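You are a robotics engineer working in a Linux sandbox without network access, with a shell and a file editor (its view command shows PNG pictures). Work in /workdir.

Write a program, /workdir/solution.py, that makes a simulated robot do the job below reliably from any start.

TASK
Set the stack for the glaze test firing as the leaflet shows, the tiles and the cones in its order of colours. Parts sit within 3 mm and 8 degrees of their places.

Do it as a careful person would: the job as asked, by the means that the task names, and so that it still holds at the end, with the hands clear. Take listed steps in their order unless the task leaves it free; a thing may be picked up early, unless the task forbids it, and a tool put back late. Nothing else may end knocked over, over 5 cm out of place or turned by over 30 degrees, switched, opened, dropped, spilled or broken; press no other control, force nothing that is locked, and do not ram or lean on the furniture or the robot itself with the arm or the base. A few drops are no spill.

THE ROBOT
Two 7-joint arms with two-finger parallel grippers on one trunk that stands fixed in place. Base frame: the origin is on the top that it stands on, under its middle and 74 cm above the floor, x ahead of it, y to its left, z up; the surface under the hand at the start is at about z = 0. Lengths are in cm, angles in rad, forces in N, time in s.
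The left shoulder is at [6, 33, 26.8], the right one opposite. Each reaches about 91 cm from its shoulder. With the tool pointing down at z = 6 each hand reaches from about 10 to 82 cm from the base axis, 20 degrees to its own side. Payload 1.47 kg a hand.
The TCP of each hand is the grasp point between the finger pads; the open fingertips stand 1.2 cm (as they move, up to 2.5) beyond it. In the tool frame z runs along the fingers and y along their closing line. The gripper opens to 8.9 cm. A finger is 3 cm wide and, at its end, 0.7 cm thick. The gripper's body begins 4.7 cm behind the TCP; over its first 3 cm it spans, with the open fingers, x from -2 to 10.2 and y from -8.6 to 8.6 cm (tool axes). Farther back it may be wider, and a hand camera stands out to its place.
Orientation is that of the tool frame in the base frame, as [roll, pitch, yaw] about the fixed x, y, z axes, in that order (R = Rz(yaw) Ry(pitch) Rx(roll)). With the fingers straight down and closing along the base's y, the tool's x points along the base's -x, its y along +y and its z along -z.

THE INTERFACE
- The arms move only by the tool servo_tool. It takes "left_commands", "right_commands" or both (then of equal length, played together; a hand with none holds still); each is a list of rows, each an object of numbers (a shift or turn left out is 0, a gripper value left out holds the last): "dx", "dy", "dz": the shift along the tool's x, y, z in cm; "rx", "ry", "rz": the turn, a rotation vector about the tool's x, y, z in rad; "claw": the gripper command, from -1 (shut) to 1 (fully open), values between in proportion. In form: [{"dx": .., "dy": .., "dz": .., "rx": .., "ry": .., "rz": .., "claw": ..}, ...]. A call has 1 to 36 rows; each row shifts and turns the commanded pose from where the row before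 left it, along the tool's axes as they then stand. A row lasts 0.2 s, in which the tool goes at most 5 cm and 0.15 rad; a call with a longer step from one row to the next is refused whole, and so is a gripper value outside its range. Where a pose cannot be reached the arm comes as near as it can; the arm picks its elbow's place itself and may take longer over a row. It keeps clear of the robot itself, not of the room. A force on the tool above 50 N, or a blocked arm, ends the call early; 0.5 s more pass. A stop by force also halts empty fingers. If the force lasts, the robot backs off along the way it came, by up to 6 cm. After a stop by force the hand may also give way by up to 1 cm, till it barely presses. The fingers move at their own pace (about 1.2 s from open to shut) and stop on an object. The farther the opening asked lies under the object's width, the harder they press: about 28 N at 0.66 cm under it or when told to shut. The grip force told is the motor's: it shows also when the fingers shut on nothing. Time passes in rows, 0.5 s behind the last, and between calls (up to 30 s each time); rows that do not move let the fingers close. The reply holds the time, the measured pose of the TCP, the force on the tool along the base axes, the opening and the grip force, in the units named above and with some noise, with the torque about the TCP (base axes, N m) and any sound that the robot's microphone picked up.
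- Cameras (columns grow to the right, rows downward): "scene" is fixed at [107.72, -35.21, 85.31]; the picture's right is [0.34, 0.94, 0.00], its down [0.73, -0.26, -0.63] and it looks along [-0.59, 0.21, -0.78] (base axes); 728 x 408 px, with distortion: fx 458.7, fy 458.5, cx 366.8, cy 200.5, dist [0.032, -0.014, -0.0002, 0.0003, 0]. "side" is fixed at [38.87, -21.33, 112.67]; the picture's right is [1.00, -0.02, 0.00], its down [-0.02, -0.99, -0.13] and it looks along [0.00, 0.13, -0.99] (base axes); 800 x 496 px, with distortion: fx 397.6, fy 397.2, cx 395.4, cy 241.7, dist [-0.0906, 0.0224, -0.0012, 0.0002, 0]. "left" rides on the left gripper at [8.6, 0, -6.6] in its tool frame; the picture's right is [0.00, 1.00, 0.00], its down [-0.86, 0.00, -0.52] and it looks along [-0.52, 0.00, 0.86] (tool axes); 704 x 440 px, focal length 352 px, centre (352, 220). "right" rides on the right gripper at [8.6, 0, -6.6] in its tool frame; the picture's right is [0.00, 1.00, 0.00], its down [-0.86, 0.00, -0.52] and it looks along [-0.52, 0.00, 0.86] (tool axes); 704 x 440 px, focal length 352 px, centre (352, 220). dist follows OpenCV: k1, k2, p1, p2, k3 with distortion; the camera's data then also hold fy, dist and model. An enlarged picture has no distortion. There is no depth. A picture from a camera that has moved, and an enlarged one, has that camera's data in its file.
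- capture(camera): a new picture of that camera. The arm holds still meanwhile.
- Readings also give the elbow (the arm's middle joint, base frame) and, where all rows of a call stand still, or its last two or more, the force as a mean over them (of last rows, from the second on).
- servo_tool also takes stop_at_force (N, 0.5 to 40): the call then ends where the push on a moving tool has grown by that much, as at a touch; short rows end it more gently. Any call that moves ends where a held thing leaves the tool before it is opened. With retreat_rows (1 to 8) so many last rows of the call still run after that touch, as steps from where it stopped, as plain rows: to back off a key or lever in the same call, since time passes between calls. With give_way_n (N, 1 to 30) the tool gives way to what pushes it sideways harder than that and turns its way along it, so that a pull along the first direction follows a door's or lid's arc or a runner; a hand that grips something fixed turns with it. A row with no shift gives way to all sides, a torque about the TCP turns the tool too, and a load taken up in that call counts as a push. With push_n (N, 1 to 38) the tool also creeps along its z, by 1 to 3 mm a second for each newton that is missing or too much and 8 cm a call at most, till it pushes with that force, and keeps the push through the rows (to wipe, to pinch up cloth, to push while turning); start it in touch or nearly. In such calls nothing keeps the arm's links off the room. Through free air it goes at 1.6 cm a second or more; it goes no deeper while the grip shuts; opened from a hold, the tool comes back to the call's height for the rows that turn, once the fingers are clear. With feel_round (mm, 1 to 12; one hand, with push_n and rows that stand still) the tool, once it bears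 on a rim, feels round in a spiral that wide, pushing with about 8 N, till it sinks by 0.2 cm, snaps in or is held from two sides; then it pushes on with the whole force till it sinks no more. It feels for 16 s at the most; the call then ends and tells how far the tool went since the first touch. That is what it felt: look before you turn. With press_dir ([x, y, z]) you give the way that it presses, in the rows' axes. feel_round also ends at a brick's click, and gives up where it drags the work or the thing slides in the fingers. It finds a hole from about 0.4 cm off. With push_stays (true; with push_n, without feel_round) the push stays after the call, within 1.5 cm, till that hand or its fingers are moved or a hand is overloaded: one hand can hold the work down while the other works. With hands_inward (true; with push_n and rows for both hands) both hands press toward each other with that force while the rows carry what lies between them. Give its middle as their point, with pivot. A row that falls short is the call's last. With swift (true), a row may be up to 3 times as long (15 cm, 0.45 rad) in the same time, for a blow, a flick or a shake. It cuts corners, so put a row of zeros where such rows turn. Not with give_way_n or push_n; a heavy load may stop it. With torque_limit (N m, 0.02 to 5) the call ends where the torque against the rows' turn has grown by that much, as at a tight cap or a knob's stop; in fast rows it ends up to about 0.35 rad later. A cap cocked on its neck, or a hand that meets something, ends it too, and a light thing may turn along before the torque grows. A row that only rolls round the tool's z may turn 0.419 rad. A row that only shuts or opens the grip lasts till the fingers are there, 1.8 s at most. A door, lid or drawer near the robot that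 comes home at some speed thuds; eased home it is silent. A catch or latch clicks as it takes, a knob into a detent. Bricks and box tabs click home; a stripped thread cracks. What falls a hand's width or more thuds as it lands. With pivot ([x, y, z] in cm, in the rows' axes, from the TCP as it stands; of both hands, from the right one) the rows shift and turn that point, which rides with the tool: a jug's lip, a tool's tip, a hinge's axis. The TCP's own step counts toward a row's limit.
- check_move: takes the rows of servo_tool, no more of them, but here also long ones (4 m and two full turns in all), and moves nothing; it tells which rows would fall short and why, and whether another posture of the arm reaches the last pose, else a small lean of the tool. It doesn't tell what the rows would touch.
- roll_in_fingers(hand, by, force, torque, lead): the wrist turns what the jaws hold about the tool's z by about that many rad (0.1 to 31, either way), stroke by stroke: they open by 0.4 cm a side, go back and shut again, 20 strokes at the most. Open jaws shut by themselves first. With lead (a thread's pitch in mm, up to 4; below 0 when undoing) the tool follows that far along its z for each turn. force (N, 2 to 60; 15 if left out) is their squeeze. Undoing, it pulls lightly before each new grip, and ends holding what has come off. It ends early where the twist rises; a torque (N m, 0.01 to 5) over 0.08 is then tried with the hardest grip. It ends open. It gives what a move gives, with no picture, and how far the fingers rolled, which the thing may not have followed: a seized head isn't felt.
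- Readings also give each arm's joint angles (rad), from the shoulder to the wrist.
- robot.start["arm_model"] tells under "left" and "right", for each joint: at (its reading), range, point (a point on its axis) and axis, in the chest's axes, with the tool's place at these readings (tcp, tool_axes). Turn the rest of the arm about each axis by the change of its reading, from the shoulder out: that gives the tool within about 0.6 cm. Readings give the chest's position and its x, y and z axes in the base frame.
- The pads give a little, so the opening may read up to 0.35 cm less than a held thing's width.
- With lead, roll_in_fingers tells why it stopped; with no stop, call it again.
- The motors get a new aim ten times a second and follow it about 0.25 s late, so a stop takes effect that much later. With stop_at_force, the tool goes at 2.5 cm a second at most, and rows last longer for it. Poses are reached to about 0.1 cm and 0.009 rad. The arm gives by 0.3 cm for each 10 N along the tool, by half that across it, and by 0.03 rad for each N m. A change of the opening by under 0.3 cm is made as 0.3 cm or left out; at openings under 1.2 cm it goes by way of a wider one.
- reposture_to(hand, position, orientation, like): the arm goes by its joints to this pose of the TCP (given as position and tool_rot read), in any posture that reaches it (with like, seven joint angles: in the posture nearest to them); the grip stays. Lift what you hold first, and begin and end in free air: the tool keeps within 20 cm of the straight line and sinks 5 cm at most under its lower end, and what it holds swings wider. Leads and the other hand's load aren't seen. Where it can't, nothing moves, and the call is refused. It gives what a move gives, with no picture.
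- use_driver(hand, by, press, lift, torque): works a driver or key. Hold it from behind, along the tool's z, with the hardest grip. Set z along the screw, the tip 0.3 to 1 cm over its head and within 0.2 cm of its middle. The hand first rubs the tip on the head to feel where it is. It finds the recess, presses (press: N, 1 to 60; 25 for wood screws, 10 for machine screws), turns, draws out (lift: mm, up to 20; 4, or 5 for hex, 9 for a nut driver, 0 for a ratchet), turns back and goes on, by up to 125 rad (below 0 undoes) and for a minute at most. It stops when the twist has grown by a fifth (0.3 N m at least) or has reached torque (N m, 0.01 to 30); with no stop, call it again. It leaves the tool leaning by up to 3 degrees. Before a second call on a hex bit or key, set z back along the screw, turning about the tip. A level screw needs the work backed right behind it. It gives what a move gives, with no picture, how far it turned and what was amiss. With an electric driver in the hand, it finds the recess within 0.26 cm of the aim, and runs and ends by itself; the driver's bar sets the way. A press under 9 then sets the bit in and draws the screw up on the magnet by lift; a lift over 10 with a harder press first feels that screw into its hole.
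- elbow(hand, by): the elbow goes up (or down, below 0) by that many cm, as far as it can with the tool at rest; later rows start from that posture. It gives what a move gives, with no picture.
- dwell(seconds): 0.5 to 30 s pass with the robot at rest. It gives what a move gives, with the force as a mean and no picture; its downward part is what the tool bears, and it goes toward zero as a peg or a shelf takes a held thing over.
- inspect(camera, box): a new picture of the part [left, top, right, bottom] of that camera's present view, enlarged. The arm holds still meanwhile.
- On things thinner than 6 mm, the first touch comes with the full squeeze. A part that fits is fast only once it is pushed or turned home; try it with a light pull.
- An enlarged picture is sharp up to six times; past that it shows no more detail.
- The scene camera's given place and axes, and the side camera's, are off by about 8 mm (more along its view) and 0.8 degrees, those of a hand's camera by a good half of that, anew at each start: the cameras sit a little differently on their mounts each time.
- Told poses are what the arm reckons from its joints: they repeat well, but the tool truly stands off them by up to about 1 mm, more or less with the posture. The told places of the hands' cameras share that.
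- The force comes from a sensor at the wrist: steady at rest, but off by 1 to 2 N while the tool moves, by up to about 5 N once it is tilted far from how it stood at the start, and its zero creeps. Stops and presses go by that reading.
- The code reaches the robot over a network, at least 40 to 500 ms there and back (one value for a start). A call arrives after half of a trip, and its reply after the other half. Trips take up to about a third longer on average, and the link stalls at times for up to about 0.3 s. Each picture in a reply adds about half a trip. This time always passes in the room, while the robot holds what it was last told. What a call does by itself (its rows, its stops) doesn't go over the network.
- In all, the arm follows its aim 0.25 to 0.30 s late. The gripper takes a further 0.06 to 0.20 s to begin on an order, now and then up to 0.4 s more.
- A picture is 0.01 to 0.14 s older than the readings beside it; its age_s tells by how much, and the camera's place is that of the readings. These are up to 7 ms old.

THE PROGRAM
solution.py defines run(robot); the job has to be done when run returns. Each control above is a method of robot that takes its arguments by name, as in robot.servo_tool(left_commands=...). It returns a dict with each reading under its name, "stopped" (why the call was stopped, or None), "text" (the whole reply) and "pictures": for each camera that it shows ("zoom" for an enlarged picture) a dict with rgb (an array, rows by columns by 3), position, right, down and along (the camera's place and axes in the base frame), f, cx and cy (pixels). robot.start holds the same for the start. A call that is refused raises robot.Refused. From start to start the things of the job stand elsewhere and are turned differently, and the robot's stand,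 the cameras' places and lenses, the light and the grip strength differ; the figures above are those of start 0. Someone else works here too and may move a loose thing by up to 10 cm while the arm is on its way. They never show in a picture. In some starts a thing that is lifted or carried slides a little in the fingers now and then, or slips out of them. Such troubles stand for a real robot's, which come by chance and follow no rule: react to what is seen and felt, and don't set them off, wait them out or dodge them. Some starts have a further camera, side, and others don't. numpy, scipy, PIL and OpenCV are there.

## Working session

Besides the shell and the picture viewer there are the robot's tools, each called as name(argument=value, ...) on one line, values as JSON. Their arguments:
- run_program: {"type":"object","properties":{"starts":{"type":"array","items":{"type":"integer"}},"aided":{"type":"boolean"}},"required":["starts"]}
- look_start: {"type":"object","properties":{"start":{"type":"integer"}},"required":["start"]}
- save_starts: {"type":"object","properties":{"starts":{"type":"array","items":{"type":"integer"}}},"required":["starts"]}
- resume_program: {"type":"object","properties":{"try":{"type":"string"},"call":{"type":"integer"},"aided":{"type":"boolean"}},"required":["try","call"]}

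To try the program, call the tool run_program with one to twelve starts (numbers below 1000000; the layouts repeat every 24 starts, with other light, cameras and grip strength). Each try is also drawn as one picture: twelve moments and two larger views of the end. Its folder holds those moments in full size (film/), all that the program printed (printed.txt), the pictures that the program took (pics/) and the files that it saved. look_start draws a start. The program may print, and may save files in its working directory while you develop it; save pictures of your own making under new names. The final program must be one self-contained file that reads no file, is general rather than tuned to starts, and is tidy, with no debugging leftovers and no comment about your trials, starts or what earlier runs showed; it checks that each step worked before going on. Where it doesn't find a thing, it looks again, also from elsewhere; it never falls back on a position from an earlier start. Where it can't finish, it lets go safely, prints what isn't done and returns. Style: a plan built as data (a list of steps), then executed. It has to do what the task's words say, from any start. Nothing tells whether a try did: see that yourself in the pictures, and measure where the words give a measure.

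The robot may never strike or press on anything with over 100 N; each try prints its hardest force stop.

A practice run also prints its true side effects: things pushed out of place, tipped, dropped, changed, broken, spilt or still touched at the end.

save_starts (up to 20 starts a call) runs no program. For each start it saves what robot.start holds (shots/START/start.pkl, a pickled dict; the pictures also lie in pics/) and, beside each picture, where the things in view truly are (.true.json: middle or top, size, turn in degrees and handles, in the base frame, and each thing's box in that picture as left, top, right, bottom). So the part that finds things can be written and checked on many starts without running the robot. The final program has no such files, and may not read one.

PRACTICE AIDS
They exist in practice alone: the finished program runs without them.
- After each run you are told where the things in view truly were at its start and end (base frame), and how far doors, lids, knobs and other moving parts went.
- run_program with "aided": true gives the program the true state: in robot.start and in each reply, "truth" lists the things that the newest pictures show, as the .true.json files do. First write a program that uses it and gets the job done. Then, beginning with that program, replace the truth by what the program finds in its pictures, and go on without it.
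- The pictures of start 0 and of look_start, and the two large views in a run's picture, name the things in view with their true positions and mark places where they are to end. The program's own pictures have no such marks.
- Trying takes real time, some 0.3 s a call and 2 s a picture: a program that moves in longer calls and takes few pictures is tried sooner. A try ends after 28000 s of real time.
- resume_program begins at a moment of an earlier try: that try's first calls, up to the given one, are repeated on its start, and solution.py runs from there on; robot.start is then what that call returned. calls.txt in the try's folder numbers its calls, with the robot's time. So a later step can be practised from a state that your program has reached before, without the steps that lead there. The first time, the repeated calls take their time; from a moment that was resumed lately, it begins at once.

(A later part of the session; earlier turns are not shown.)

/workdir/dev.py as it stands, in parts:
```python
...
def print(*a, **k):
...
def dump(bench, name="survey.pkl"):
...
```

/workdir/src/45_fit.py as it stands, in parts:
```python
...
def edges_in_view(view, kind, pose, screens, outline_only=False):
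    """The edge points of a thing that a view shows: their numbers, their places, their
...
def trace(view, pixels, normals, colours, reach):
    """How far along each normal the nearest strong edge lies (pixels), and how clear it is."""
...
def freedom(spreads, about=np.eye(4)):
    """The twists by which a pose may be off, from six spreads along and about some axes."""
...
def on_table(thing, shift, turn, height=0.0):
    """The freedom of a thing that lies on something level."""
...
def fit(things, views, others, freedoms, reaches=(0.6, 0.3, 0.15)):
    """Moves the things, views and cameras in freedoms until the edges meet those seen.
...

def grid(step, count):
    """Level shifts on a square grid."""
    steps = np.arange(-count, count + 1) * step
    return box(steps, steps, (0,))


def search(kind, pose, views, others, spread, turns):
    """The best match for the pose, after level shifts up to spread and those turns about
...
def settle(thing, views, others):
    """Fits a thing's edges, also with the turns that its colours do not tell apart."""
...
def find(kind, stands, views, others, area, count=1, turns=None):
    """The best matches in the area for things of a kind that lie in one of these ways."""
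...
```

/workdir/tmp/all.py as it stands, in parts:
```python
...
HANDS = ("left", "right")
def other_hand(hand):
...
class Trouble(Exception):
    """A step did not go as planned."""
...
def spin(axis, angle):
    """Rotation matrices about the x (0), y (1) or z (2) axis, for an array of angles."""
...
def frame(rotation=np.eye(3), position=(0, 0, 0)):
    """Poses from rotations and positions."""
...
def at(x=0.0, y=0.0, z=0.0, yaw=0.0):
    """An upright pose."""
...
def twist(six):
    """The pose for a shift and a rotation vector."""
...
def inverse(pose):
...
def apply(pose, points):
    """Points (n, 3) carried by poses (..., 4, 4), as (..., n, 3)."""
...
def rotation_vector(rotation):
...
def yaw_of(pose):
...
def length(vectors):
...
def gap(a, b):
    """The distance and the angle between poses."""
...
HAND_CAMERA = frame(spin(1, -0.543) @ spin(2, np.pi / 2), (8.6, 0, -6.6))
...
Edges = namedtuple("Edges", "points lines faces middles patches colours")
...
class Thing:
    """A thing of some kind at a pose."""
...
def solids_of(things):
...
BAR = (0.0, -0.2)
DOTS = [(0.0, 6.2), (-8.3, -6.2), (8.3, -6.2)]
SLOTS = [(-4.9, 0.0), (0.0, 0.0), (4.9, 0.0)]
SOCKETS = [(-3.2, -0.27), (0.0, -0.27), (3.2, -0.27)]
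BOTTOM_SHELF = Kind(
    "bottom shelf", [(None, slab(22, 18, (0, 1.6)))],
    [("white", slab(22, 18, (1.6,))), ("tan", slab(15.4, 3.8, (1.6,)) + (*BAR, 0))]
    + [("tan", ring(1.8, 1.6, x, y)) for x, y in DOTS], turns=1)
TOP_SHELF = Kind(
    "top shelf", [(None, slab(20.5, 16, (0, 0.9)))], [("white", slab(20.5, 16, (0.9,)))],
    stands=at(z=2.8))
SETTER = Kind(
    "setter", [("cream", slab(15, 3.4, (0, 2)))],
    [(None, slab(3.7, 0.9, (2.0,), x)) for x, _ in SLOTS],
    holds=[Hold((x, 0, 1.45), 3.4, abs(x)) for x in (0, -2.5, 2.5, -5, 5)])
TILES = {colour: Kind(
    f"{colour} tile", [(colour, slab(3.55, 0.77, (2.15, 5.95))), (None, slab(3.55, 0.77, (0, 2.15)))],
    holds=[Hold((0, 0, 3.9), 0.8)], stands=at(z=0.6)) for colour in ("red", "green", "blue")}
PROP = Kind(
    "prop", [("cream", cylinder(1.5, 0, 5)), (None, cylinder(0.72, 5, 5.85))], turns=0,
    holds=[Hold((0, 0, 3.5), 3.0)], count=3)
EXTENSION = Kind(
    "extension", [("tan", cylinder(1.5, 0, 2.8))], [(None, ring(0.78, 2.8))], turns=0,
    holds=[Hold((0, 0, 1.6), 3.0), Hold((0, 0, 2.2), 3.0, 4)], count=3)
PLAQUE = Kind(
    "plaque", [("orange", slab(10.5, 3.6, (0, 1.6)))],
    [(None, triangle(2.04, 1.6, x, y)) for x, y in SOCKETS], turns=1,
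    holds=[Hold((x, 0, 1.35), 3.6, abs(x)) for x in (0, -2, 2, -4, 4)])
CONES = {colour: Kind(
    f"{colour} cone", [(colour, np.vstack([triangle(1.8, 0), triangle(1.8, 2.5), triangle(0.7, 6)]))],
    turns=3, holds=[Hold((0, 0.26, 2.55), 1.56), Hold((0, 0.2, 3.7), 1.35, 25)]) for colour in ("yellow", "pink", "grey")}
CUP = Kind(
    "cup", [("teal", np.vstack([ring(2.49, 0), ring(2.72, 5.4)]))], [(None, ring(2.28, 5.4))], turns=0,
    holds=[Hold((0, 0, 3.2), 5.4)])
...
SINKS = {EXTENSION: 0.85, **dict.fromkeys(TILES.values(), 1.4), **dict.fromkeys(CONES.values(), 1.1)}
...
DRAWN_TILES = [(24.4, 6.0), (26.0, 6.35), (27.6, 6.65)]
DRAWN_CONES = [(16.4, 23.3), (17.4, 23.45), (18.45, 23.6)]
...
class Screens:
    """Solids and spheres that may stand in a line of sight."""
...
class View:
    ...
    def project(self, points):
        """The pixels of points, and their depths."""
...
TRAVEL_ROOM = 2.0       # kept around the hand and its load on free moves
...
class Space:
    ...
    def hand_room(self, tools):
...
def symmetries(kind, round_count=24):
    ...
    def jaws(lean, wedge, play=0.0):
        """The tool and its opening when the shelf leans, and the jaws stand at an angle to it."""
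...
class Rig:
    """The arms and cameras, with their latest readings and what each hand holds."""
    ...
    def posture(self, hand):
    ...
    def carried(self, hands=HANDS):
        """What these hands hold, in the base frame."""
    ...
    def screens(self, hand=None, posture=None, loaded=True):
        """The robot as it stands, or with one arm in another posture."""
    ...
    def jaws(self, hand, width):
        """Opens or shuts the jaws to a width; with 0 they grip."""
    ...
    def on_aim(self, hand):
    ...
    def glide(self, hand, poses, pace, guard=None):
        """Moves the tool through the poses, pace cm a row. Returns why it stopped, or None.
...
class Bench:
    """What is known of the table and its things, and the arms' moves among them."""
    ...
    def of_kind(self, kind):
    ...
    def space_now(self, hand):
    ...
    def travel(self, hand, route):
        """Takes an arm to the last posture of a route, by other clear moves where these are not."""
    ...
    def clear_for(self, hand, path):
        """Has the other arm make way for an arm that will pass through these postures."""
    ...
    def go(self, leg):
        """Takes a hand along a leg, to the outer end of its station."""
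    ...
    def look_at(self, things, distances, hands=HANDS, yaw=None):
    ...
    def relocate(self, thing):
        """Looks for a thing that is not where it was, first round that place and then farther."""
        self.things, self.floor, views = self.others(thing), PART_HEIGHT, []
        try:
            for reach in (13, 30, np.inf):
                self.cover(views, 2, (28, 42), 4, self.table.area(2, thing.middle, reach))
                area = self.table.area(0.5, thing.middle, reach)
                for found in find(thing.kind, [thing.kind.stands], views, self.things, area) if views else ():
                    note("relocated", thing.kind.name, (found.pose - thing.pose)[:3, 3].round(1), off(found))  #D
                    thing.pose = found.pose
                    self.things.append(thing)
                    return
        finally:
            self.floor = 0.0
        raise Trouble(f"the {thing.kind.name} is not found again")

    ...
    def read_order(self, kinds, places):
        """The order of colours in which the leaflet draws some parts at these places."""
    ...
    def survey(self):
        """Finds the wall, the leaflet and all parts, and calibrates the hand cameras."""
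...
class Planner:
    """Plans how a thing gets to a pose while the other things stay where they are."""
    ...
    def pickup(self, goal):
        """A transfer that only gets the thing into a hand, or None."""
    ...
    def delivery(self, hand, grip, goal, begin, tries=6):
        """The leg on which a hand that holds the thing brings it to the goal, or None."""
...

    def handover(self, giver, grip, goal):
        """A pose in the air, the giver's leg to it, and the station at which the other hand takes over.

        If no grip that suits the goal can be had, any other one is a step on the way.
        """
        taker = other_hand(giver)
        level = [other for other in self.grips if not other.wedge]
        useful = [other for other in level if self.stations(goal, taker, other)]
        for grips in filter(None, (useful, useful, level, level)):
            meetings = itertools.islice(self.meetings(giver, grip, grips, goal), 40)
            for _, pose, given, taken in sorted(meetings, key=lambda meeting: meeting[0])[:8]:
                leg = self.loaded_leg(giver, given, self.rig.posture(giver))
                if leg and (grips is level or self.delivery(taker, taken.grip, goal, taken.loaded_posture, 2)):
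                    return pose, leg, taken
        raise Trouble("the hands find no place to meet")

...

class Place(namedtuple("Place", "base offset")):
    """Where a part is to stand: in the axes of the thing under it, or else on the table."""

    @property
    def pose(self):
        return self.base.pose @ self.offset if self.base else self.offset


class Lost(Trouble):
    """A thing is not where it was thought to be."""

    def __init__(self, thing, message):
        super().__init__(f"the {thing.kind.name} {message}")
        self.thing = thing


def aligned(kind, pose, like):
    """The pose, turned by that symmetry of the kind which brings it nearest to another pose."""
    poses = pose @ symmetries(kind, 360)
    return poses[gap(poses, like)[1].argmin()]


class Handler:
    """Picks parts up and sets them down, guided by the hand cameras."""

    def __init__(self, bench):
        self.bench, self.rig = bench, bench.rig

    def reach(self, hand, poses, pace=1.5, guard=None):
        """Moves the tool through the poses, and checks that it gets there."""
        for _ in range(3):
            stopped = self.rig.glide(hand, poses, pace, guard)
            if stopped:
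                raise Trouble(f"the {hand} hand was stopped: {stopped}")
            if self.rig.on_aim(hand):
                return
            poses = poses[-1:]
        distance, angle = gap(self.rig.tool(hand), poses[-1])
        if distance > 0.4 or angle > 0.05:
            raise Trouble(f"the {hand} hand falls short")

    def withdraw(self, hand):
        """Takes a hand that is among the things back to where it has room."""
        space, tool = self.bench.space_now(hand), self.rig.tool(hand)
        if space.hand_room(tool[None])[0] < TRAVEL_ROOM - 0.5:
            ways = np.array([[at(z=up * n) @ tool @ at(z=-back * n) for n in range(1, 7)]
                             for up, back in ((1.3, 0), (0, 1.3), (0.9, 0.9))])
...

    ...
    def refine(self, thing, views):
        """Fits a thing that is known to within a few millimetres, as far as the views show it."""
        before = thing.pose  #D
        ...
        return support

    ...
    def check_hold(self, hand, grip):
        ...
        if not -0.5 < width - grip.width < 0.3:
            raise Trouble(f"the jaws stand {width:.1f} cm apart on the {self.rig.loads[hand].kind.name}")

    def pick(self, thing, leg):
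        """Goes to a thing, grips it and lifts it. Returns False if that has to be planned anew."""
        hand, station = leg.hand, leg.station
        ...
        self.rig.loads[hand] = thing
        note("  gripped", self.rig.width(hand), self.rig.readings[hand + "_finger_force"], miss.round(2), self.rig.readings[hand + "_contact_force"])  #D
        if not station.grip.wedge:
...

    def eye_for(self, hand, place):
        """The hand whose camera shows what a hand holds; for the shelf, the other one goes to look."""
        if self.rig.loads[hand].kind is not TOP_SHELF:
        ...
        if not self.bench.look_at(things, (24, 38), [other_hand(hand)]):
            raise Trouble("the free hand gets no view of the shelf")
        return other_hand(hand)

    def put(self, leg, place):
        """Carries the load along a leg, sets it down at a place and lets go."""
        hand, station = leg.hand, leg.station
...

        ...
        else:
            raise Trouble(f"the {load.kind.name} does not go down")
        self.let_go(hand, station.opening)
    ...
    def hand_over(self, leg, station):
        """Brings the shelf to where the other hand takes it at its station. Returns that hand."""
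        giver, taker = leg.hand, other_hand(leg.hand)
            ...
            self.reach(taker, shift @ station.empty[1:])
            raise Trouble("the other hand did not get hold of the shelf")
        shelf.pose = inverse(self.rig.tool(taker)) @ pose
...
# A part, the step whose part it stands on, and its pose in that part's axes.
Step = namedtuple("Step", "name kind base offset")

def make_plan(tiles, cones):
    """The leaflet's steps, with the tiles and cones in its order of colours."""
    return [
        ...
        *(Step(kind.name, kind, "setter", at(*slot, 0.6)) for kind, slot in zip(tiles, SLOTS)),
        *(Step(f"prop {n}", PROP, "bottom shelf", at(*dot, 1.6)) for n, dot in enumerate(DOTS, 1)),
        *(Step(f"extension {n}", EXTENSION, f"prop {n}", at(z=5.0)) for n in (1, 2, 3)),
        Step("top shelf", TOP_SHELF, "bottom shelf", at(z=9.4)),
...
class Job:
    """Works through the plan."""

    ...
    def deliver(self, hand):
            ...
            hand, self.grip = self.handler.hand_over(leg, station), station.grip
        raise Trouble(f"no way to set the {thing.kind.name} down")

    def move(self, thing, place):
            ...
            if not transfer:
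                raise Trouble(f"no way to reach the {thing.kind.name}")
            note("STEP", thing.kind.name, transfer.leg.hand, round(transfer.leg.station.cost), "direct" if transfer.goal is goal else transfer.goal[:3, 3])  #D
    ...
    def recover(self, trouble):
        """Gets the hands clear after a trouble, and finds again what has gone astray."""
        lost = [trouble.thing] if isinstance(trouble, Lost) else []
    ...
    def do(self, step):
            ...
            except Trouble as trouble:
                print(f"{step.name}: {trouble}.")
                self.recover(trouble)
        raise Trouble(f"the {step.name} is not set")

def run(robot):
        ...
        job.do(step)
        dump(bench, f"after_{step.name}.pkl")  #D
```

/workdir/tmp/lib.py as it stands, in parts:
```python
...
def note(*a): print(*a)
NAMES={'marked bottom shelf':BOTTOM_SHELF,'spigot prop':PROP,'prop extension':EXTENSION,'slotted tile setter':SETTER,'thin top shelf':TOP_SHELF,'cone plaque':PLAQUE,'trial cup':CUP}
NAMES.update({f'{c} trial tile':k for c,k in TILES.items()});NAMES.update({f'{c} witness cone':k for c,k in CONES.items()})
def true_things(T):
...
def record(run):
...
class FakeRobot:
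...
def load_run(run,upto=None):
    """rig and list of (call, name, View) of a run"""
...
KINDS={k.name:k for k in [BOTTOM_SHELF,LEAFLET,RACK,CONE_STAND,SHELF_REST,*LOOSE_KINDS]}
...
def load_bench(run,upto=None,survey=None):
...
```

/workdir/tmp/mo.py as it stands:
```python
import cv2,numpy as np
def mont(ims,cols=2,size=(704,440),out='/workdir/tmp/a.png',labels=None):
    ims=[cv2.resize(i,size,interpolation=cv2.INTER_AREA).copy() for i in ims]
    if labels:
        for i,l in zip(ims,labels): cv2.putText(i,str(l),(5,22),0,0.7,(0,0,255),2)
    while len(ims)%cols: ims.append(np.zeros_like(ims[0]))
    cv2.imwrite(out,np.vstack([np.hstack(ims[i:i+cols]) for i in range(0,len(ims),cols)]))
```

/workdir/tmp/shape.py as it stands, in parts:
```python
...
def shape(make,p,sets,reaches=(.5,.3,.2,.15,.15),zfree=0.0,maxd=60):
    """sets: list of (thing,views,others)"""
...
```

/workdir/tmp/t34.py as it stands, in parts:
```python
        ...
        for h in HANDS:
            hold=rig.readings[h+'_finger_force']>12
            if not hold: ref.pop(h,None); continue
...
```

```bash
cd /workdir
python - <<'E'
import re
p='/workdir/src/45_fit.py'; s=open(p).read()
s=s.replace('''def grid(step, count):''','''def as_seen(thing, view, others):
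    """A thing's kind with only the edge points that a view shows clearly, each just where it shows."""
    index, points, normals, colours, _ = edges_in_view(view, thing.kind, thing.pose, Screens(solids_of(others)))
    if len(index) < 10:
        return thing.kind
    pixels, depth = view.project(points)
    size = depth / view.focal[0]
    miss, clear = trace(view, pixels, normals, colours, max(2.5, 0.2 / np.median(size)))
    points = points + (normals * (miss * size)[:, None]) @ view.eye[:3, :2].T
    kind = copy.copy(thing.kind)
    edges = Edges(*(column[index] for column in kind.edges))._replace(points=apply(inverse(thing.pose), points))
    kind.edges, kind.solids = Edges(*(column[clear > 0.4] for column in edges)), []
    return kind


def grid(step, count):''')
open(p,'w').write(s)
E
cat > src/80_handler.py <<'E'
# ------------------------------------------------------------- picking up and setting down

TOUCH = 4.0             # N; a guarded move ends at this force
HOVER = 0.5             # the last look is taken this far above where a part first touches
# Where a part that sits on a rim is tried next: along the camera's view, and across it.
HOPS = [(0, 0), (0.2, 0), (-0.2, 0), (0.1, 0.2), (-0.1, -0.2), (0.4, 0), (-0.4, 0), (-0.1, 0.2), (0.1, -0.2)]


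class Place(namedtuple("Place", "base offset")):
    """Where a part is to stand: in the axes of the thing under it, or else on the table."""

    @property
    def pose(self):
        return self.base.pose @ self.offset if self.base else self.offset


class Lost(Trouble):
    """A thing is not where it was thought to be."""

    def __init__(self, thing, message):
        super().__init__(f"the {thing.kind.name} {message}")
        self.thing = thing


def aligned(kind, pose, like):
    """The pose, turned by that symmetry of the kind which brings it nearest to another pose."""
    poses = pose @ symmetries(kind, 360)
    return poses[gap(poses, like)[1].argmin()]


class Handler:
    """Picks parts up and sets them down, guided by the hand cameras."""

    def __init__(self, bench):
        self.bench, self.rig = bench, bench.rig
        self.looks = {}     # how the thing in each hand last showed to that hand's camera

    def reach(self, hand, poses, pace=1.5, guard=None):
        """Moves the tool through the poses, and checks that it gets there."""
        for _ in range(3):
            stopped = self.rig.glide(hand, poses, pace, guard)
            if stopped:
                raise Trouble(f"the {hand} hand was stopped: {stopped}")
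            if self.rig.on_aim(hand):
                return
            poses = poses[-1:]
        distance, angle = gap(self.rig.tool(hand), poses[-1])
        if distance > 0.4 or angle > 0.05:
            raise Trouble(f"the {hand} hand falls short")

    def withdraw(self, hand):
        """Takes a hand that is among the things back to where it has room."""
        space, tool = self.bench.space_now(hand), self.rig.tool(hand)
        if space.hand_room(tool[None])[0] < TRAVEL_ROOM - 0.5:
            ways = np.array([[at(z=up * n) @ tool @ at(z=-back * n) for n in range(1, 7)]
                             for up, back in ((1.3, 0), (0, 1.3), (0.9, 0.9))])
            self.rig.glide(hand, max(ways, key=lambda way: space.hand_room(way).sum()), 1.0)

    def track(self, thing, views):
        """Measures a thing again in views from close by; if it fits badly, also looks round about."""
        others = self.bench.others(thing)
        turns = [-0.15, 0, 0.15] if thing.kind.turns in (1, 2) else [0]
        score, found = search(thing.kind, thing.pose, views, others, 1.5, turns)
        support = settle(found, views, others)
        note("  track", thing.kind.name, round(score, 2), round(support.share, 2), support.count, (found.pose - thing.pose)[:2, 3].round(2), off(found))  #D
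        if support.share < 0.6 or gap(found.pose, thing.pose)[0] > 0.8:
            area = self.bench.table.area(0.5, thing.middle, 13)
            stand = at(*-thing.pose[:2, 3]) @ thing.pose
            for rival in find(thing.kind, [stand], views, others, area):
                better = settle(rival, views, others)
                note("  rival", round(better.share, 2), better.count, (rival.pose - thing.pose)[:2, 3].round(2), off(rival))  #D
                if better.share > support.share + 0.05:
                    score, found, support = 1, rival, better
        if score < 0.2 or support.share < 0.4:
            raise Lost(thing, "is not where it was")
        thing.pose = aligned(thing.kind, found.pose, thing.pose)

    def refine(self, thing, views):
        """Fits a thing that is known to within a few millimetres, as far as the views show it."""
        before = thing.pose  #D
        support = fit([thing], views, self.bench.things, {thing: on_table(thing, 0.2, 0.05)}, (0.4, 0.2, 0.15))[thing]
        note("  refine", thing.kind.name, round(support.share, 2), support.count, (thing.pose - before)[:2, 3].round(2), off(thing))  #D
        return support

    def open_view(self, eye):
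        """A view in which what the hands hold hides nothing."""
        view = self.rig.view(eye)
        view.screens = self.rig.screens(loaded=False)
        return view

    def memorise(self, hand):
        """Notes how a thing that has just been gripped shows to the hand's camera."""
        view, load, (seen,) = self.open_view(hand), self.rig.loads[hand], self.rig.carried([hand])
        across = freedom((0.02, 0.15, 0.02, 0.01, 0, 0.02), inverse(load.pose))
        support = fit([seen], [view], self.bench.things, {seen: across}, (0.3, 0.15, 0.15))[seen]
        d = inverse(self.rig.tool(hand)) @ seen.pose @ inverse(load.pose)  #D
        note("  memorise", round(support.share, 2), support.count, d[:3, 3].round(2), rotation_vector(d[:3, :3]).round(3), off(seen))  #D
        load.pose = inverse(self.rig.tool(hand)) @ seen.pose
        self.looks[hand] = as_seen(seen, view, self.bench.things)

    def look(self, hand, eye):
        """Takes a view with a hand's camera, and measures in it how far a load has slid."""
        view, load, (held,) = self.open_view(eye), self.rig.loads[hand], self.rig.carried([hand])
        kind, tool = self.looks[hand] if eye == hand else load.kind, self.rig.tool(hand)
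        down = np.arctan2(tool[2, 0], -tool[2, 2])
        sliding = freedom((0.1 if eye == hand else 1, 0.05, 0.8, 0.01, 0.1, 0.02),
                          inverse(load.pose) @ frame(spin(1, -down)))
        trials = [(0, 0 * sliding, (0.15,))] * (eye == hand)
        trials += [(drop, sliding, (0.8, 0.5, 0.3, 0.15, 0.15)) for drop in (0, 0.6, 1.2)]
        results = []
        for drop, spread, reaches in trials:
            seen = Thing(kind, tool @ frame(spin(1, -down)) @ at(z=drop) @ frame(spin(1, down)) @ load.pose)
            share = fit([seen], [view], self.bench.things, {seen: spread}, reaches)[seen].share
            results.append((share + 0.02 * (not spread.any()), seen.pose))
        share, held.pose = max(results, key=lambda result: result[0])
        d = inverse(tool) @ held.pose @ inverse(load.pose)  #D
        note("  in hand", [round(r[0], 2) for r in results], d[:3, 3].round(2), rotation_vector(d[:3, :3]).round(3), off(held))  #D
        load.pose = inverse(tool) @ held.pose
        view.screens = self.rig.screens()
        return view

    def check_hold(self, hand, grip):
        width = self.rig.width(hand)
        if not -0.5 < width - grip.width < 0.3:
            raise Trouble(f"the jaws stand {width:.1f} cm apart on the {self.rig.loads[hand].kind.name}")

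    def grasp(self, thing, leg):
        """Goes to a thing and grips it.

        Returns how far it stood off the planned station, or None if that has to be planned anew.
        """
        hand, station = leg.hand, leg.station
        planned, views = thing.pose, []
        self.rig.jaws(hand, station.opening)
        self.bench.go(leg)
        for poses, pace, guard in ((station.empty[-2:0:-1], 1.5, None), (station.empty[:1], 0.3, TOUCH + 2)):
            views.append(self.rig.view(hand))
            self.track(thing, views[-1:])
            shift = thing.pose @ inverse(planned)
            distance, angle = gap(thing.pose, planned)
            room = self.bench.space_now(hand).hand_room(shift @ station.empty).min()
            if distance > 1.5 or angle > 0.2 or room < 0:
                note("  replan", distance, angle, room)  #D
                self.reach(hand, [station.empty[-1]])
                return None
            self.reach(hand, shift @ poses, pace, guard)
        miss = (inverse(self.rig.tool(hand)) @ shift @ station.empty[0])[:3, 3]
        self.rig.jaws(hand, 0)
        self.bench.things.remove(thing)
        thing.pose = at(miss[0], 0, miss[2]) @ inverse(station.grip.tool)
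        self.rig.loads[hand] = thing
        note("  gripped", self.rig.width(hand), self.rig.readings[hand + "_finger_force"], miss.round(2), self.rig.readings[hand + "_contact_force"])  #D
        if not station.grip.wedge:
            self.check_hold(hand, station.grip)
        if thing.kind is not TOP_SHELF:
            self.memorise(hand)
        return shift

    def pick(self, thing, leg):
        """Goes to a thing, grips it and lifts it. Returns False if that has to be planned anew."""
        shift = self.grasp(thing, leg)
        if shift is not None:
            self.reach(leg.hand, shift @ leg.station.loaded[1:], 0.8)
            self.check_hold(leg.hand, leg.station.grip)
        return shift is not None

    def nudge(self, thing, leg, place, riders):
        """Grips a thing that stands nearly at its place and slides it there, with what stands in it."""
        hand = leg.hand
        offsets = [inverse(thing.pose) @ rider.pose for rider in riders]
        if self.grasp(thing, leg) is not None:
            pose = self.rig.tool(hand) @ thing.pose
            shift = aligned(thing.kind, place.pose, pose) @ inverse(pose)
            goal = at(*apply(shift, pose[None, :3, 3])[0, :2], pose[2, 3] + 0.05, yaw_of(shift) + yaw_of(pose))
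            self.reach(hand, [goal @ inverse(thing.pose)], 0.1, 2 * TOUCH)
            self.release(leg, place)
            for rider, offset in zip(riders, offsets):
                rider.pose = thing.pose @ offset

    def eye_for(self, hand, place):
        """The hand whose camera shows what a hand holds; for the shelf, the other one goes to look."""
        if self.rig.loads[hand].kind is not TOP_SHELF:
            return hand
        things = self.rig.carried([hand]) + ([place.base] if place else [])
        if not self.bench.look_at(things, (24, 38), [other_hand(hand)]):
            raise Trouble("the free hand gets no view of the shelf")
        return other_hand(hand)

    def put(self, leg, place):
        """Carries the load along a leg, sets it down at a place and lets go."""
        hand, station = leg.hand, leg.station
        load, views = self.rig.loads[hand], []
        planned, sink = station.loaded[0] @ load.pose, SINKS.get(load.kind, 0) * bool(place.base)

        def target(height):
            return at(z=height) @ aligned(load.kind, place.pose, planned) @ inverse(load.pose)

        self.bench.go(leg)
        self.check_hold(hand, station.grip)
        eye = self.eye_for(hand, place)
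        for n in range(4):
            views.append(self.look(hand, eye))
            if place.base:
                self.refine(place.base, views)
            way = [] if n else list(target(0) @ inverse(station.loaded[0]) @ station.loaded[-2:0:-1])
            miss = (target(0) @ load.pose - self.rig.tool(hand) @ load.pose)[:2, 3]
            note("  hover", n, miss.round(2))  #D
            if n and length(miss) < 0.15:
                break
            self.reach(hand, way + [target(sink + HOVER)])
        if eye != hand:
            self.bench.clear_for(hand, [station.posture, station.empty_posture])
        across = at(yaw=np.arctan2(-target(0)[0, 1], target(0)[1, 1]))
        for hop in HOPS if sink else HOPS[:1]:
            aside = at(*across[:2, :2] @ hop)
            stopped = self.rig.glide(hand, [aside @ target(sink + 0.4), aside @ target(-0.35)], 0.1, TOUCH)
            high = (self.rig.tool(hand) @ load.pose - place.pose)[2, 3]
            note("  down", hop, round(high, 2), bool(stopped), self.rig.readings[hand + "_contact_force"])  #D
            self.check_hold(hand, station.grip)
            if high < 0.5:
                break
            self.reach(hand, [aside @ target(max(sink, high) + 0.4)], 0.3)
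        else:
            raise Trouble(f"the {load.kind.name} does not go down")
        self.release(leg, place)

    def release(self, leg, place):
        """Lets go of a load that stands at the height of its place, and takes the hand away."""
        hand, station = leg.hand, leg.station
        load = self.rig.loads[hand]
        self.let_go(hand, station.opening)
        load.pose = at(*load.pose[:2, 3], place.pose[2, 3], yaw_of(load.pose))
        self.reach(hand, self.rig.tool(hand) @ inverse(station.empty[0]) @ station.empty[1:], 1.0)

    def let_go(self, hand, opening):
        load = self.rig.loads[hand]
        load.pose = self.rig.tool(hand) @ load.pose
        self.rig.loads[hand] = None
        self.bench.things.append(load)
        self.rig.jaws(hand, opening)

    def hand_over(self, leg, station):
        """Brings the shelf to where the other hand takes it at its station. Returns that hand."""
        giver, taker = leg.hand, other_hand(leg.hand)
        shelf = self.rig.loads[giver]
        self.bench.go(leg)
        self.reach(giver, leg.station.loaded[-2::-1])
        self.look(giver, self.eye_for(giver, None))
        planned = station.loaded[0] @ inverse(station.grip.tool)
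        pose = aligned(TOP_SHELF, self.rig.tool(giver) @ shelf.pose, planned)
        shift = pose @ inverse(planned)
        self.rig.jaws(taker, station.opening + 1)
        self.bench.travel(taker, [station.empty_posture])
        self.reach(taker, shift @ station.empty[-2:0:-1])
        self.reach(taker, [shift @ station.empty[0]], 0.4, TOUCH + 2)
        self.rig.jaws(taker, 0)
        note("  both", self.rig.width(taker), self.rig.readings[taker + "_contact_force"])  #D
        if abs(self.rig.width(taker) - station.grip.width) > 0.4:
            self.rig.jaws(taker, station.opening + 1)
            self.reach(taker, shift @ station.empty[1:])
            raise Trouble("the other hand did not get hold of the shelf")
        shelf.pose = inverse(self.rig.tool(taker)) @ pose
        self.rig.loads[giver], self.rig.loads[taker] = None, shelf
        self.rig.jaws(giver, station.opening + 1)
        self.reach(giver, self.rig.tool(giver) @ inverse(leg.station.empty[0]) @ leg.station.empty[1:])
        return taker


E
cat > src/99_run.py <<'E'
# ------------------------------------------------------------------------------- the job

# A part, the step whose part it stands on, and its pose in that part's axes.
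Set = namedtuple("Set", "name kind base offset")
# A look from all round at the parts of some steps, after which those that are off are set again.
Check = namedtuple("Check", "name steps")
NEAR_ENOUGH = (0.16, 0.05)      # a part that is farther off or more turned than this is corrected
ALLOWED = (0.27, 0.12)


def make_plan(tiles, cones):
    """The leaflet's steps, with the tiles and cones in its order of colours."""
    lower = [
        Set("setter", SETTER, "bottom shelf", at(*BAR, 1.6)),
        *(Set(kind.name, kind, "setter", at(*slot, 0.6)) for kind, slot in zip(tiles, SLOTS)),
        *(Set(f"prop {n}", PROP, "bottom shelf", at(*dot, 1.6)) for n, dot in enumerate(DOTS, 1)),
        *(Set(f"extension {n}", EXTENSION, f"prop {n}", at(z=5.0)) for n in (1, 2, 3)),
    ]
    upper = [
        Set("top shelf", TOP_SHELF, "bottom shelf", at(z=9.4)),
        Set("plaque", PLAQUE, "top shelf", at(-2.0, -3.6, 0.9)),
        *(Set(kind.name, kind, "plaque", at(*socket, 0.5)) for kind, socket in zip(cones, SOCKETS)),
        Set("cup", CUP, "top shelf", at(2.0, 3.0, 0.9)),
    ]
    return [*lower, Check("check of the lower level", lower), *upper, Check("check of the upper level", upper)]


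class Job:
    """Works through the plan."""

    def __init__(self, bench, plan):
        self.bench, self.rig, self.handler = bench, bench.rig, Handler(bench)
        self.steps = {step.name: step for step in plan if isinstance(step, Set)}
        self.parts = {"bottom shelf": bench.of_kind(BOTTOM_SHELF)[0]}

    def place(self, step):
        return Place(self.parts[step.base], step.offset)

    def miss(self, step):
        """How far a step's part is off its place, and how far turned."""
        pose = self.parts[step.name].pose
        return np.array(gap(aligned(step.kind, self.place(step).pose, pose), pose))

    def deliver(self, hand):
        """Sets what a hand holds down at its destination. Returns the hand that did."""
        thing, place = self.rig.loads[hand], self.destination
        for _ in range(4):
            planner = Planner(self.bench, thing)
            leg = planner.delivery(hand, self.grip, place.pose, self.rig.posture(hand))
            if leg:
                note(" put", hand, round(leg.station.cost), len(leg.route))  #D
                self.handler.put(leg, place)
                return hand
            if thing.kind is not TOP_SHELF:
                break
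            pose, leg, station = planner.handover(hand, self.grip, place.pose)
            note(" handover", pose[:3, 3])  #D
            hand, self.grip = self.handler.hand_over(leg, station), station.grip
        raise Trouble(f"no way to set the {thing.kind.name} down")

    def move(self, thing, place):
        """Makes one transfer of a thing toward its place."""
        if thing not in self.rig.loads.values():
            goal = place.pose
            transfer = Planner(self.bench, thing).transfer(goal)
            if not transfer:
                raise Trouble(f"no way to reach the {thing.kind.name}")
            note("STEP", thing.kind.name, transfer.leg.hand, round(transfer.leg.station.cost), "direct" if transfer.goal is goal else transfer.goal[:3, 3])  #D
            self.grip = transfer.leg.station.grip._replace(askew=0)
            self.destination = place if transfer.goal is goal else Place(None, transfer.goal)
            if not self.handler.pick(thing, transfer.leg):
                return
        hand = self.deliver(next(hand for hand in HANDS if self.rig.loads[hand] is thing))
        self.verify(thing, self.destination.base, hand)

    def verify(self, thing, base, hand):
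        """Measures a thing that a hand has just left, and the thing under it."""
        things = [thing, base] if base else [thing]
        view = self.bench.look_at(things, (24, 36)) if thing.kind is TOP_SHELF else self.rig.view(hand)
        if not view or self.handler.refine(thing, [view]).share < 0.4:
            raise Lost(thing, "does not stand where it was set")
        if base and thing.kind is not EXTENSION:
            self.handler.refine(base, [view])
        elif base:
            base.pose = at(*thing.pose[:2, 3], base.pose[2, 3])

    def nudge(self, step):
        thing = self.parts[step.name]
        transfer = Planner(self.bench, thing).pickup(None)
        if not transfer:
            raise Trouble(f"no way to reach the {step.name}")
        riders = [part for name, part in self.parts.items() if name in self.steps
                  and self.steps[name].base == step.name and self.miss(self.steps[name])[0] < 1]
        note("NUDGE", step.name, self.miss(step).round(2), transfer.leg.hand)  #D
        self.handler.nudge(thing, transfer.leg, self.place(step), riders)
        self.verify(thing, self.place(step).base, transfer.leg.hand)

    def recover(self, trouble):
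        """Gets the hands clear after a trouble, and finds again what has gone astray."""
        lost = [trouble.thing] if isinstance(trouble, Lost) else []
        for hand in HANDS:
            load = self.rig.loads[hand]
            if load and self.rig.width(hand) < 0.3:
                load.pose, self.rig.loads[hand] = self.rig.tool(hand) @ load.pose, None
                lost.append(load)
            self.handler.withdraw(hand)
        for thing in lost:
            self.bench.relocate(thing)

    def set(self, step):
        """Works on a step until its part is at its place."""
        if step.name not in self.parts:
            loose = [thing for thing in self.bench.of_kind(step.kind) if thing not in self.parts.values()]
            self.parts[step.name] = min(loose, key=lambda thing: length(thing.middle - self.parts[step.base].middle))
        thing, corrections = self.parts[step.name], 0
        for _ in range(8):
            held = thing in self.rig.loads.values()
            miss = np.array([np.inf, 0]) if held else self.miss(step)
            if (miss < (ALLOWED if corrections > 1 or step.kind in SINKS else NEAR_ENOUGH)).all():
                return
            try:
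                close = (miss < (1, 0.3)).all()
                corrections += close
                if close and step.kind not in (TOP_SHELF, *SINKS):
                    self.nudge(step)
                else:
                    self.move(thing, self.place(step))
                if thing not in self.rig.loads.values(): note("DONE", step.name, self.miss(step).round(2))  #D
            except Trouble as trouble:
                print(f"{step.name}: {trouble}.")
                self.recover(trouble)
        raise Trouble(f"the {step.name} is not set")

    def check(self, check):
        """Measures the parts of some steps from all round, and sets those again that are off."""
        names = ["bottom shelf", *(step.name for step in check.steps)]
        things = [self.parts[name] for name in names]
        yaws = yaw_of(things[0].pose) + np.pi / 4 + np.arange(4) * np.pi / 2
        views = list(filter(None, (self.bench.look_at(things, (24, 36), yaw=yaw) for yaw in yaws)))
        note("CHECK", len(views))  #D
        for thing in things:
            self.handler.refine(thing, views)
        note("  misses", [(step.name, *self.miss(step).round(2)) for step in check.steps])  #D
        for step in check.steps:
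            self.set(step)

    def do(self, step):
        if isinstance(step, Check):
            self.check(step)
        else:
            self.set(step)
            if step.kind in SINKS:
                self.set(self.steps[step.base])


def run(robot):
    bench = Bench(Rig(robot))
    bench.survey()
    plan = make_plan(bench.read_order(TILES, DRAWN_TILES), bench.read_order(CONES, DRAWN_CONES))
    dump(bench)  #D
    job = Job(bench, plan)
    for step in plan:
        job.do(step)
        dump(bench, f"after_{step.name}.pkl")  #D
E
cat > tmp/t35.py <<'E'
# offline test of look(): replay in-hand looks with reference = first in-hand picture
from lib import *
run=sys.argv[1]; hand=sys.argv[2]; kind=KINDS[sys.argv[3]]; calls=list(map(int,sys.argv[4:]))
def off(t): return ''
b=load_bench(run,max(calls)); rec=record(run); rig=b.rig; _,vs=load_run(run,max(calls))
V={n:v for (n,_,_),v in zip(vs,b.views)}; R={n:r for n,_,_,r in rec if not isinstance(r,str)}
H=Handler(b); 
for i,n in enumerate(calls):
    for m in sorted(R): 
        if m<=n: rig.readings.update(R[m])
    th=true_things([t for t in R[n]['truth'] if t['name'] in NAMES]); T=rig.tool(hand)
    me=min([t for t in th if t.kind is kind],key=lambda t:length(t.middle-T[:3,3])); b.things=[t for t in th if t is not me]
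    rig.view=lambda name:V[n]
    if not i: rig.loads[hand]=Thing(kind,inverse(T)@me.pose); H.memorise(hand)
    else: H.look(hand,hand)
    print(n,'err',((inverse(T)@np.r_[rig.carried([hand])[0].middle,1])-(inverse(T)@np.r_[me.middle,1]))[:3])
E
python tmp/t35.py 015_start2 left "green tile" 85 87 89 91; grep -n 'in hand' runs/015_start5/log.txt | cut -c1-30 | sed -n 1,40p | awk '{print $1}' | uniq | cut -d[ -f2 | uniq | tr '\n' ' '
```

```text
52 54 70 73 75 77 92 95 109 112 127 135 137 165 167 169 185 187 204 206 Traceback (most recent call last):
  File "/workdir/tmp/t35.py", line 14, in <module>
    if not i: rig.loads[hand]=Thing(kind,inverse(T)@me.pose); H.memorise(hand)
                                                              ~~~~~~~~~~^^^^^^
  File "/workdir/tmp/all.py", line 1929, in memorise
    note("  memorise", round(support.share, 2), support.count, d[:3, 3].round(2), rotation_vector(d[:3, :3]).round(3), off(seen))  #D
                                                                                                                       ^^^
NameError: name 'off' is not defined
```

```bash
cd /workdir && echo "def off(t): return ''" >> tmp/lib.py; python tmp/t35.py 015_start2 left "green tile" 85 87 89 91;python tmp/t35.py 015_start5 left "blue tile" 70 73 75 77; python tmp/t35.py 015_start5 left "green tile" 92 95;  python tmp/t35.py 015_start5 left "prop" 165 167 169; python tmp/t35.py 015_start2 left "red tile" 109 111 113
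```

```text
  memorise 0.83 66 [-0.01  0.05 -0.01] [0.    0.    0.002] 
85 err [-0.01   0.05  -0.008]
  in hand [0.59, 0.9, 0.9, 0.64] [ 0.02 -0.02  0.02] [ 0.     0.049 -0.006] 
87 err [0.047 0.095 0.008]
  in hand [0.77, 0.9, 0.9, 0.65] [ 0.   -0.01 -0.09] [-0.     0.004 -0.002] 
89 err [ 0.102  0.033 -0.104]
  in hand [0.65, 0.91, 0.91, 0.66] [0.   0.02 0.04] [-0.001  0.001  0.006] 
91 err [ 0.051  0.113 -0.091]
  memorise 0.79 67 [-0.01 -0.01 -0.01] [-0. -0. -0.] 
70 err [-0.007 -0.012 -0.006]
  in hand [0.17, 0.86, 0.87, 0.86] [-0.06  0.07  0.65] [-0.002  0.041  0.02 ] 
73 err [ 0.121 -0.032 -0.104]
  in hand [0.27, 0.85, 0.86, 0.59] [-0.03 -0.06  0.  ] [ 0.001 -0.    -0.016] 
75 err [ 0.035  0.053 -0.101]
  in hand [0.84, 0.85, 0.86, 0.71] [ 0.01  0.   -0.02] [ 0.001 -0.008  0.   ] 
77 err [ 0.093 -0.048 -0.148]
  memorise 0.77 66 [ 0.    0.02 -0.  ] [ 0.001 -0.     0.001] 
92 err [ 0.     0.022 -0.001]
  in hand [0.79, 0.86, 0.86, 0.86] [-0.   -0.01  0.35] [ 0.     0.006 -0.002] 
95 err [ 0.018 -0.081  0.016]
  memorise 0.59 107 [-0.02 -0.01 -0.02] [ 0.002 -0.    -0.003] 
165 err [-0.019 -0.021 -0.022]
  in hand [0.47, 0.79, 0.79, 0.29] [-0.05  0.02  0.11] [ 0.001  0.    -0.   ] 
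167 err [-0.018  0.021 -0.071]
  in hand [0.76, 0.76, 0.76, 0.4] [-0. -0.  0.] [ 0. -0. -0.] 
169 err [-0.114  0.029 -0.029]
  memorise 0.81 79 [-0.01  0.03 -0.01] [0.    0.    0.005] 
109 err [-0.006  0.032 -0.005]
  in hand [0.26, 0.9, 0.9, 0.64] [-0.01 -0.06 -0.08] [ 0.     0.052 -0.01 ] 
111 err [ 0.048  0.027 -0.1  ]
  in hand [0.88, 0.91, 0.91, 0.64] [-0.   -0.   -0.01] [-0.     0.003  0.007] 
113 err [ 0.113  0.072 -0.101]
```

```bash
cd /workdir && cat > tmp/t36.py <<'E'
from lib import *
rec=record('015_start5'); 
for n,name,k,r in rec:
    if name=='capture' and k['camera']=='left' and 60<n<100:
        p=r['pictures']['left']; told=frame(np.c_[p['right'],p['down'],p['along']],p['position'])
        T=frame(Rotation.from_euler("xyz", r["left_tool_rot"]).as_matrix(), r["left_position"]) if 'left_position' in r else None
        if T is None: print(n,r.keys()); break
        d=inverse(T)@told@inverse(HAND_CAMERA); print(n,d[:3,3],rotation_vector(d[:3,:3]),p.get('age_s'),r['left_width'])
E
python tmp/t36.py
cat > tmp/t33.py <<'E'
from lib import *
run=sys.argv[1]; calls=list(map(int,sys.argv[2:]))
rig,vs=load_run(run,max(calls)); k=4
ims=[cv2.resize(v.rgb[...,::-1],None,fx=k,fy=k,interpolation=cv2.INTER_CUBIC)[180*k:400*k,305*k:400*k] for n,c,v in vs if n in calls]
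for im in ims:
    for x in range(0,im.shape[1],40): im[::8,x]=(0,0,255)
    for y in range(0,im.shape[0],40): im[y,::8]=(0,0,255)
cv2.imwrite('tmp/a.png',np.hstack(ims))
E
python tmp/t33.py 015_start5 70 73 75 77
```

```text
62 dict_keys(['stopped', 'text', 'taken', 'truth', 'pictures'])
```

View /workdir/tmp/a.png

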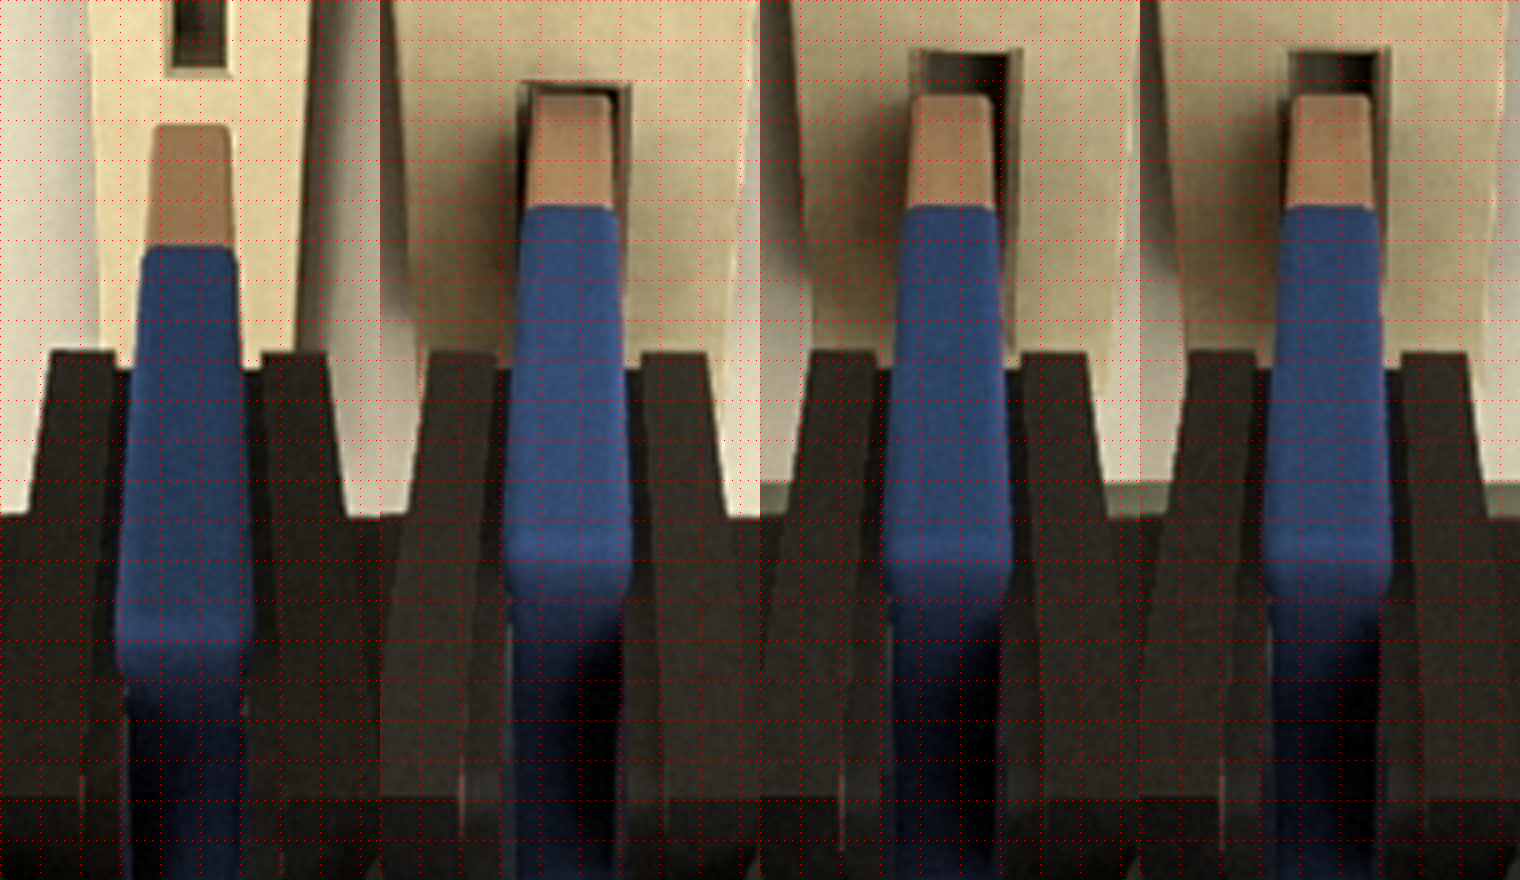

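```bash
cd /workdir && cat > tmp/t36.py <<'E'
from lib import *
rec=record(sys.argv[1]); rig=Rig(FakeRobot(rec[0][3])); prev=None
def told(p): return frame(Rotation.from_matrix(np.c_[p['right'],p['down'],p['along']]).as_matrix(),p['position'])
M={h:inverse(rig.tool(h))@told(rec[0][3]['pictures'][h]) for h in HANDS}
for h in HANDS: d=inverse(HAND_CAMERA)@M[h]; print(d[:3,3],rotation_vector(d[:3,:3]))
for n,name,k,r in rec[1:]:
    if isinstance(r,str): continue
    if name=='capture' and 55<n<135:
        h=k['camera']; p=r['pictures'][h]
        d=inverse(rig.tool(h))@told(p)@inverse(M[h]); print(n,prev,d[:3,3],rotation_vector(d[:3,:3]),p.get('age_s'))
    rig.readings.update(r); prev=name
print(r['text'] if not isinstance(r,str) else '')
E
python tmp/t36.py 015_start5
```

```text
[-0.021 -0.008 -0.09 ] [-0.001 -0.001 -0.001]
[ 0.009  0.077 -0.128] [ 0.     0.    -0.001]
58 servo_tool [0.055 0.035 0.014] [-0.001 -0.001 -0.001] 0.111
62 reposture_to [-0.053  0.027 -0.043] [-0.001  0.    -0.002] 0.101
64 servo_tool [-0.022  0.03   0.006] [-0.001  0.001 -0.001] 0.078
70 reposture_to [ 0.033  0.023 -0.057] [ 0.002  0.002 -0.002] 0.1
73 servo_tool [0.    0.122 0.045] [-0.002  0.001 -0.001] 0.098
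75 servo_tool [0.014 0.025 0.008] [-0.002  0.    -0.001] 0.095
77 servo_tool [ 0.031  0.03  -0.035] [-0.002 -0.    -0.   ] 0.099
81 servo_tool [ 0.025  0.044 -0.02 ] [-0.001  0.    -0.001] 0.107
84 reposture_to [ 0.044  0.009 -0.039] [ 0.001 -0.001 -0.002] 0.094
86 servo_tool [-0.005  0.059  0.007] [-0.001  0.    -0.002] 0.101
92 reposture_to [-0.004  0.015  0.018] [-0.002  0.002 -0.001] 0.083
95 servo_tool [-0.021  0.016 -0.017] [-0. -0. -0.] 0.091
99 servo_tool [-0.031  0.031  0.002] [-0.001 -0.    -0.   ] 0.093
102 reposture_to [ 0.051  0.038 -0.004] [-0.001  0.001  0.001] 0.087
104 servo_tool [ 0.002  0.04  -0.012] [-0.002  0.    -0.001] 0.084
109 reposture_to [0.011 0.033 0.011] [-0.002  0.    -0.001] 0.096
112 servo_tool [-0.038  0.015 -0.017] [-0.001  0.001 -0.002] 0.107
116 servo_tool [-0.017  0.034  0.014] [-0.002  0.002 -0.002] 0.106
119 reposture_to [0.018 0.021 0.028] [ 0.     0.002 -0.   ] 0.1
121 servo_tool [0.043 0.034 0.026] [ 0.     0.001 -0.   ] 0.094
127 reposture_to [-0.049  0.007 -0.018] [-0. -0.  0.] 0.096
t: 652.0
left_position: [19.89, 11.91, 42.95]
left_tool_rot: [-3.086, -0.072, -3.13]
left_contact_force: [-0.1, -0.2, 0.7]
left_wrist_torque: [0.04, -0.02, 0.02]
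left_width: 4.41
left_finger_force: 0.0
left_joint angles: [-1.332, 0.833, 2.697, 2.032, -0.258, 1.829, -1.71]
left_elbow: [12.62, 50.37, 50.0]
right_position: [31.84, 0.59, 20.38]
right_tool_rot: [-1.567, -0.005, -1.489]
right_contact_force: [-0.2, 1.3, -4.8]
right_wrist_torque: [-0.07, 0.57, -0.18]
right_width: 0.91
right_finger_force: 27.6
right_joint angles: [3.056, -1.623, -1.813, 2.773, 2.953, 2.616, -3.079]
right_elbow: [35.51, -30.42, 24.0]
right joints allow a turn about the tool's z of: [6.283, 0.0]
chest position: [0.0, 0.01, 26.81]
chest axes: [[1.0, 0.0, -0.0001], [0.0, 1.0, 0.0], [0.0001, 0.0, 1.0]]
stops so far: 1
```

```bash
cd /workdir && cat > tmp/t36.py <<'E'
from lib import *
def told(p): return frame(Rotation.from_matrix(np.c_[p['right'],p['down'],p['along']]).as_matrix(),p['position'])
def six(d): return np.r_[d[:3,3],10*rotation_vector(d[:3,:3])]
for run in sys.argv[1:]:
  rec=record(run); rig=Rig(FakeRobot(rec[0][3])); D={h:[] for h in HANDS}; A=[];B=[]; aim={}
  for n,name,k,r in rec[1:]:
    if isinstance(r,str): continue
    if name=='capture':
        h=k['camera']; p=r['pictures'][h]
        D[h].append(six(inverse(rig.tool(h))@told(p)@inverse(HAND_CAMERA)))
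        if aim.get(h) is not None:
            A.append(six(inverse(aim[h])@rig.tool(h)));B.append(six(inverse(aim[h])@told(p)@inverse(HAND_CAMERA)))
    if name=='reposture_to': aim[k['hand']]=frame(Rotation.from_euler('xyz',k['orientation']).as_matrix(),k['position'])
    if name=='servo_tool':
        h='left' if 'left_commands' in k else 'right'
        if r['stopped'] or aim.get(h) is None: aim[h]=None
        else:
            for row in k[h+'_commands']: aim[h]=aim[h]@twist([row.get(a,0) for a in ('dx','dy','dz','rx','ry','rz')])
    rig.readings.update(r)
  for h in HANDS: print(h,np.mean(D[h],0),np.std(D[h],0))
  A=np.array(A);B=np.array(B); ok=np.abs(A).max(1)<.5
  print('read-aim',A[ok].mean(0),A[ok].std(0)); print('cam-aim ',B[ok].mean(0),B[ok].std(0))
E
python tmp/t36.py 015_start5 015_start2 015_start4
```

```text
left [ 0.043  0.006 -0.088  0.004 -0.005 -0.009] [0.036 0.022 0.029 0.01  0.012 0.012]
right [ 0.048  0.002 -0.153  0.001 -0.008 -0.009] [0.037 0.046 0.024 0.014 0.012 0.008]
read-aim [-0.002 -0.     0.011 -0.006  0.002 -0.003] [0.037 0.036 0.034 0.025 0.027 0.024]
cam-aim  [ 0.043  0.002 -0.097 -0.002 -0.004 -0.012] [0.046 0.04  0.044 0.022 0.023 0.021]
left [ 0.056 -0.001 -0.068  0.002 -0.004 -0.004] [0.031 0.028 0.029 0.01  0.015 0.014]
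right [ 0.05   0.013 -0.138  0.005  0.003 -0.009] [0.039 0.041 0.028 0.016 0.015 0.02 ]
read-aim [-0.003 -0.007  0.006 -0.007 -0.002  0.001] [0.035 0.038 0.031 0.026 0.027 0.027]
cam-aim  [ 0.052 -0.001 -0.091 -0.004 -0.003 -0.004] [0.041 0.046 0.038 0.023 0.022 0.023]
left [ 0.048  0.021 -0.08  -0.    -0.002 -0.009] [0.031 0.028 0.036 0.012 0.012 0.01 ]
right [ 0.024 -0.004 -0.138 -0.002 -0.003 -0.011] [0.05  0.043 0.031 0.015 0.015 0.011]
read-aim [ 0.008 -0.003  0.008 -0.    -0.006  0.003] [0.047 0.04  0.045 0.022 0.022 0.023]
cam-aim  [ 0.046  0.007 -0.098 -0.002 -0.008 -0.006] [0.057 0.055 0.055 0.02  0.022 0.021]
```

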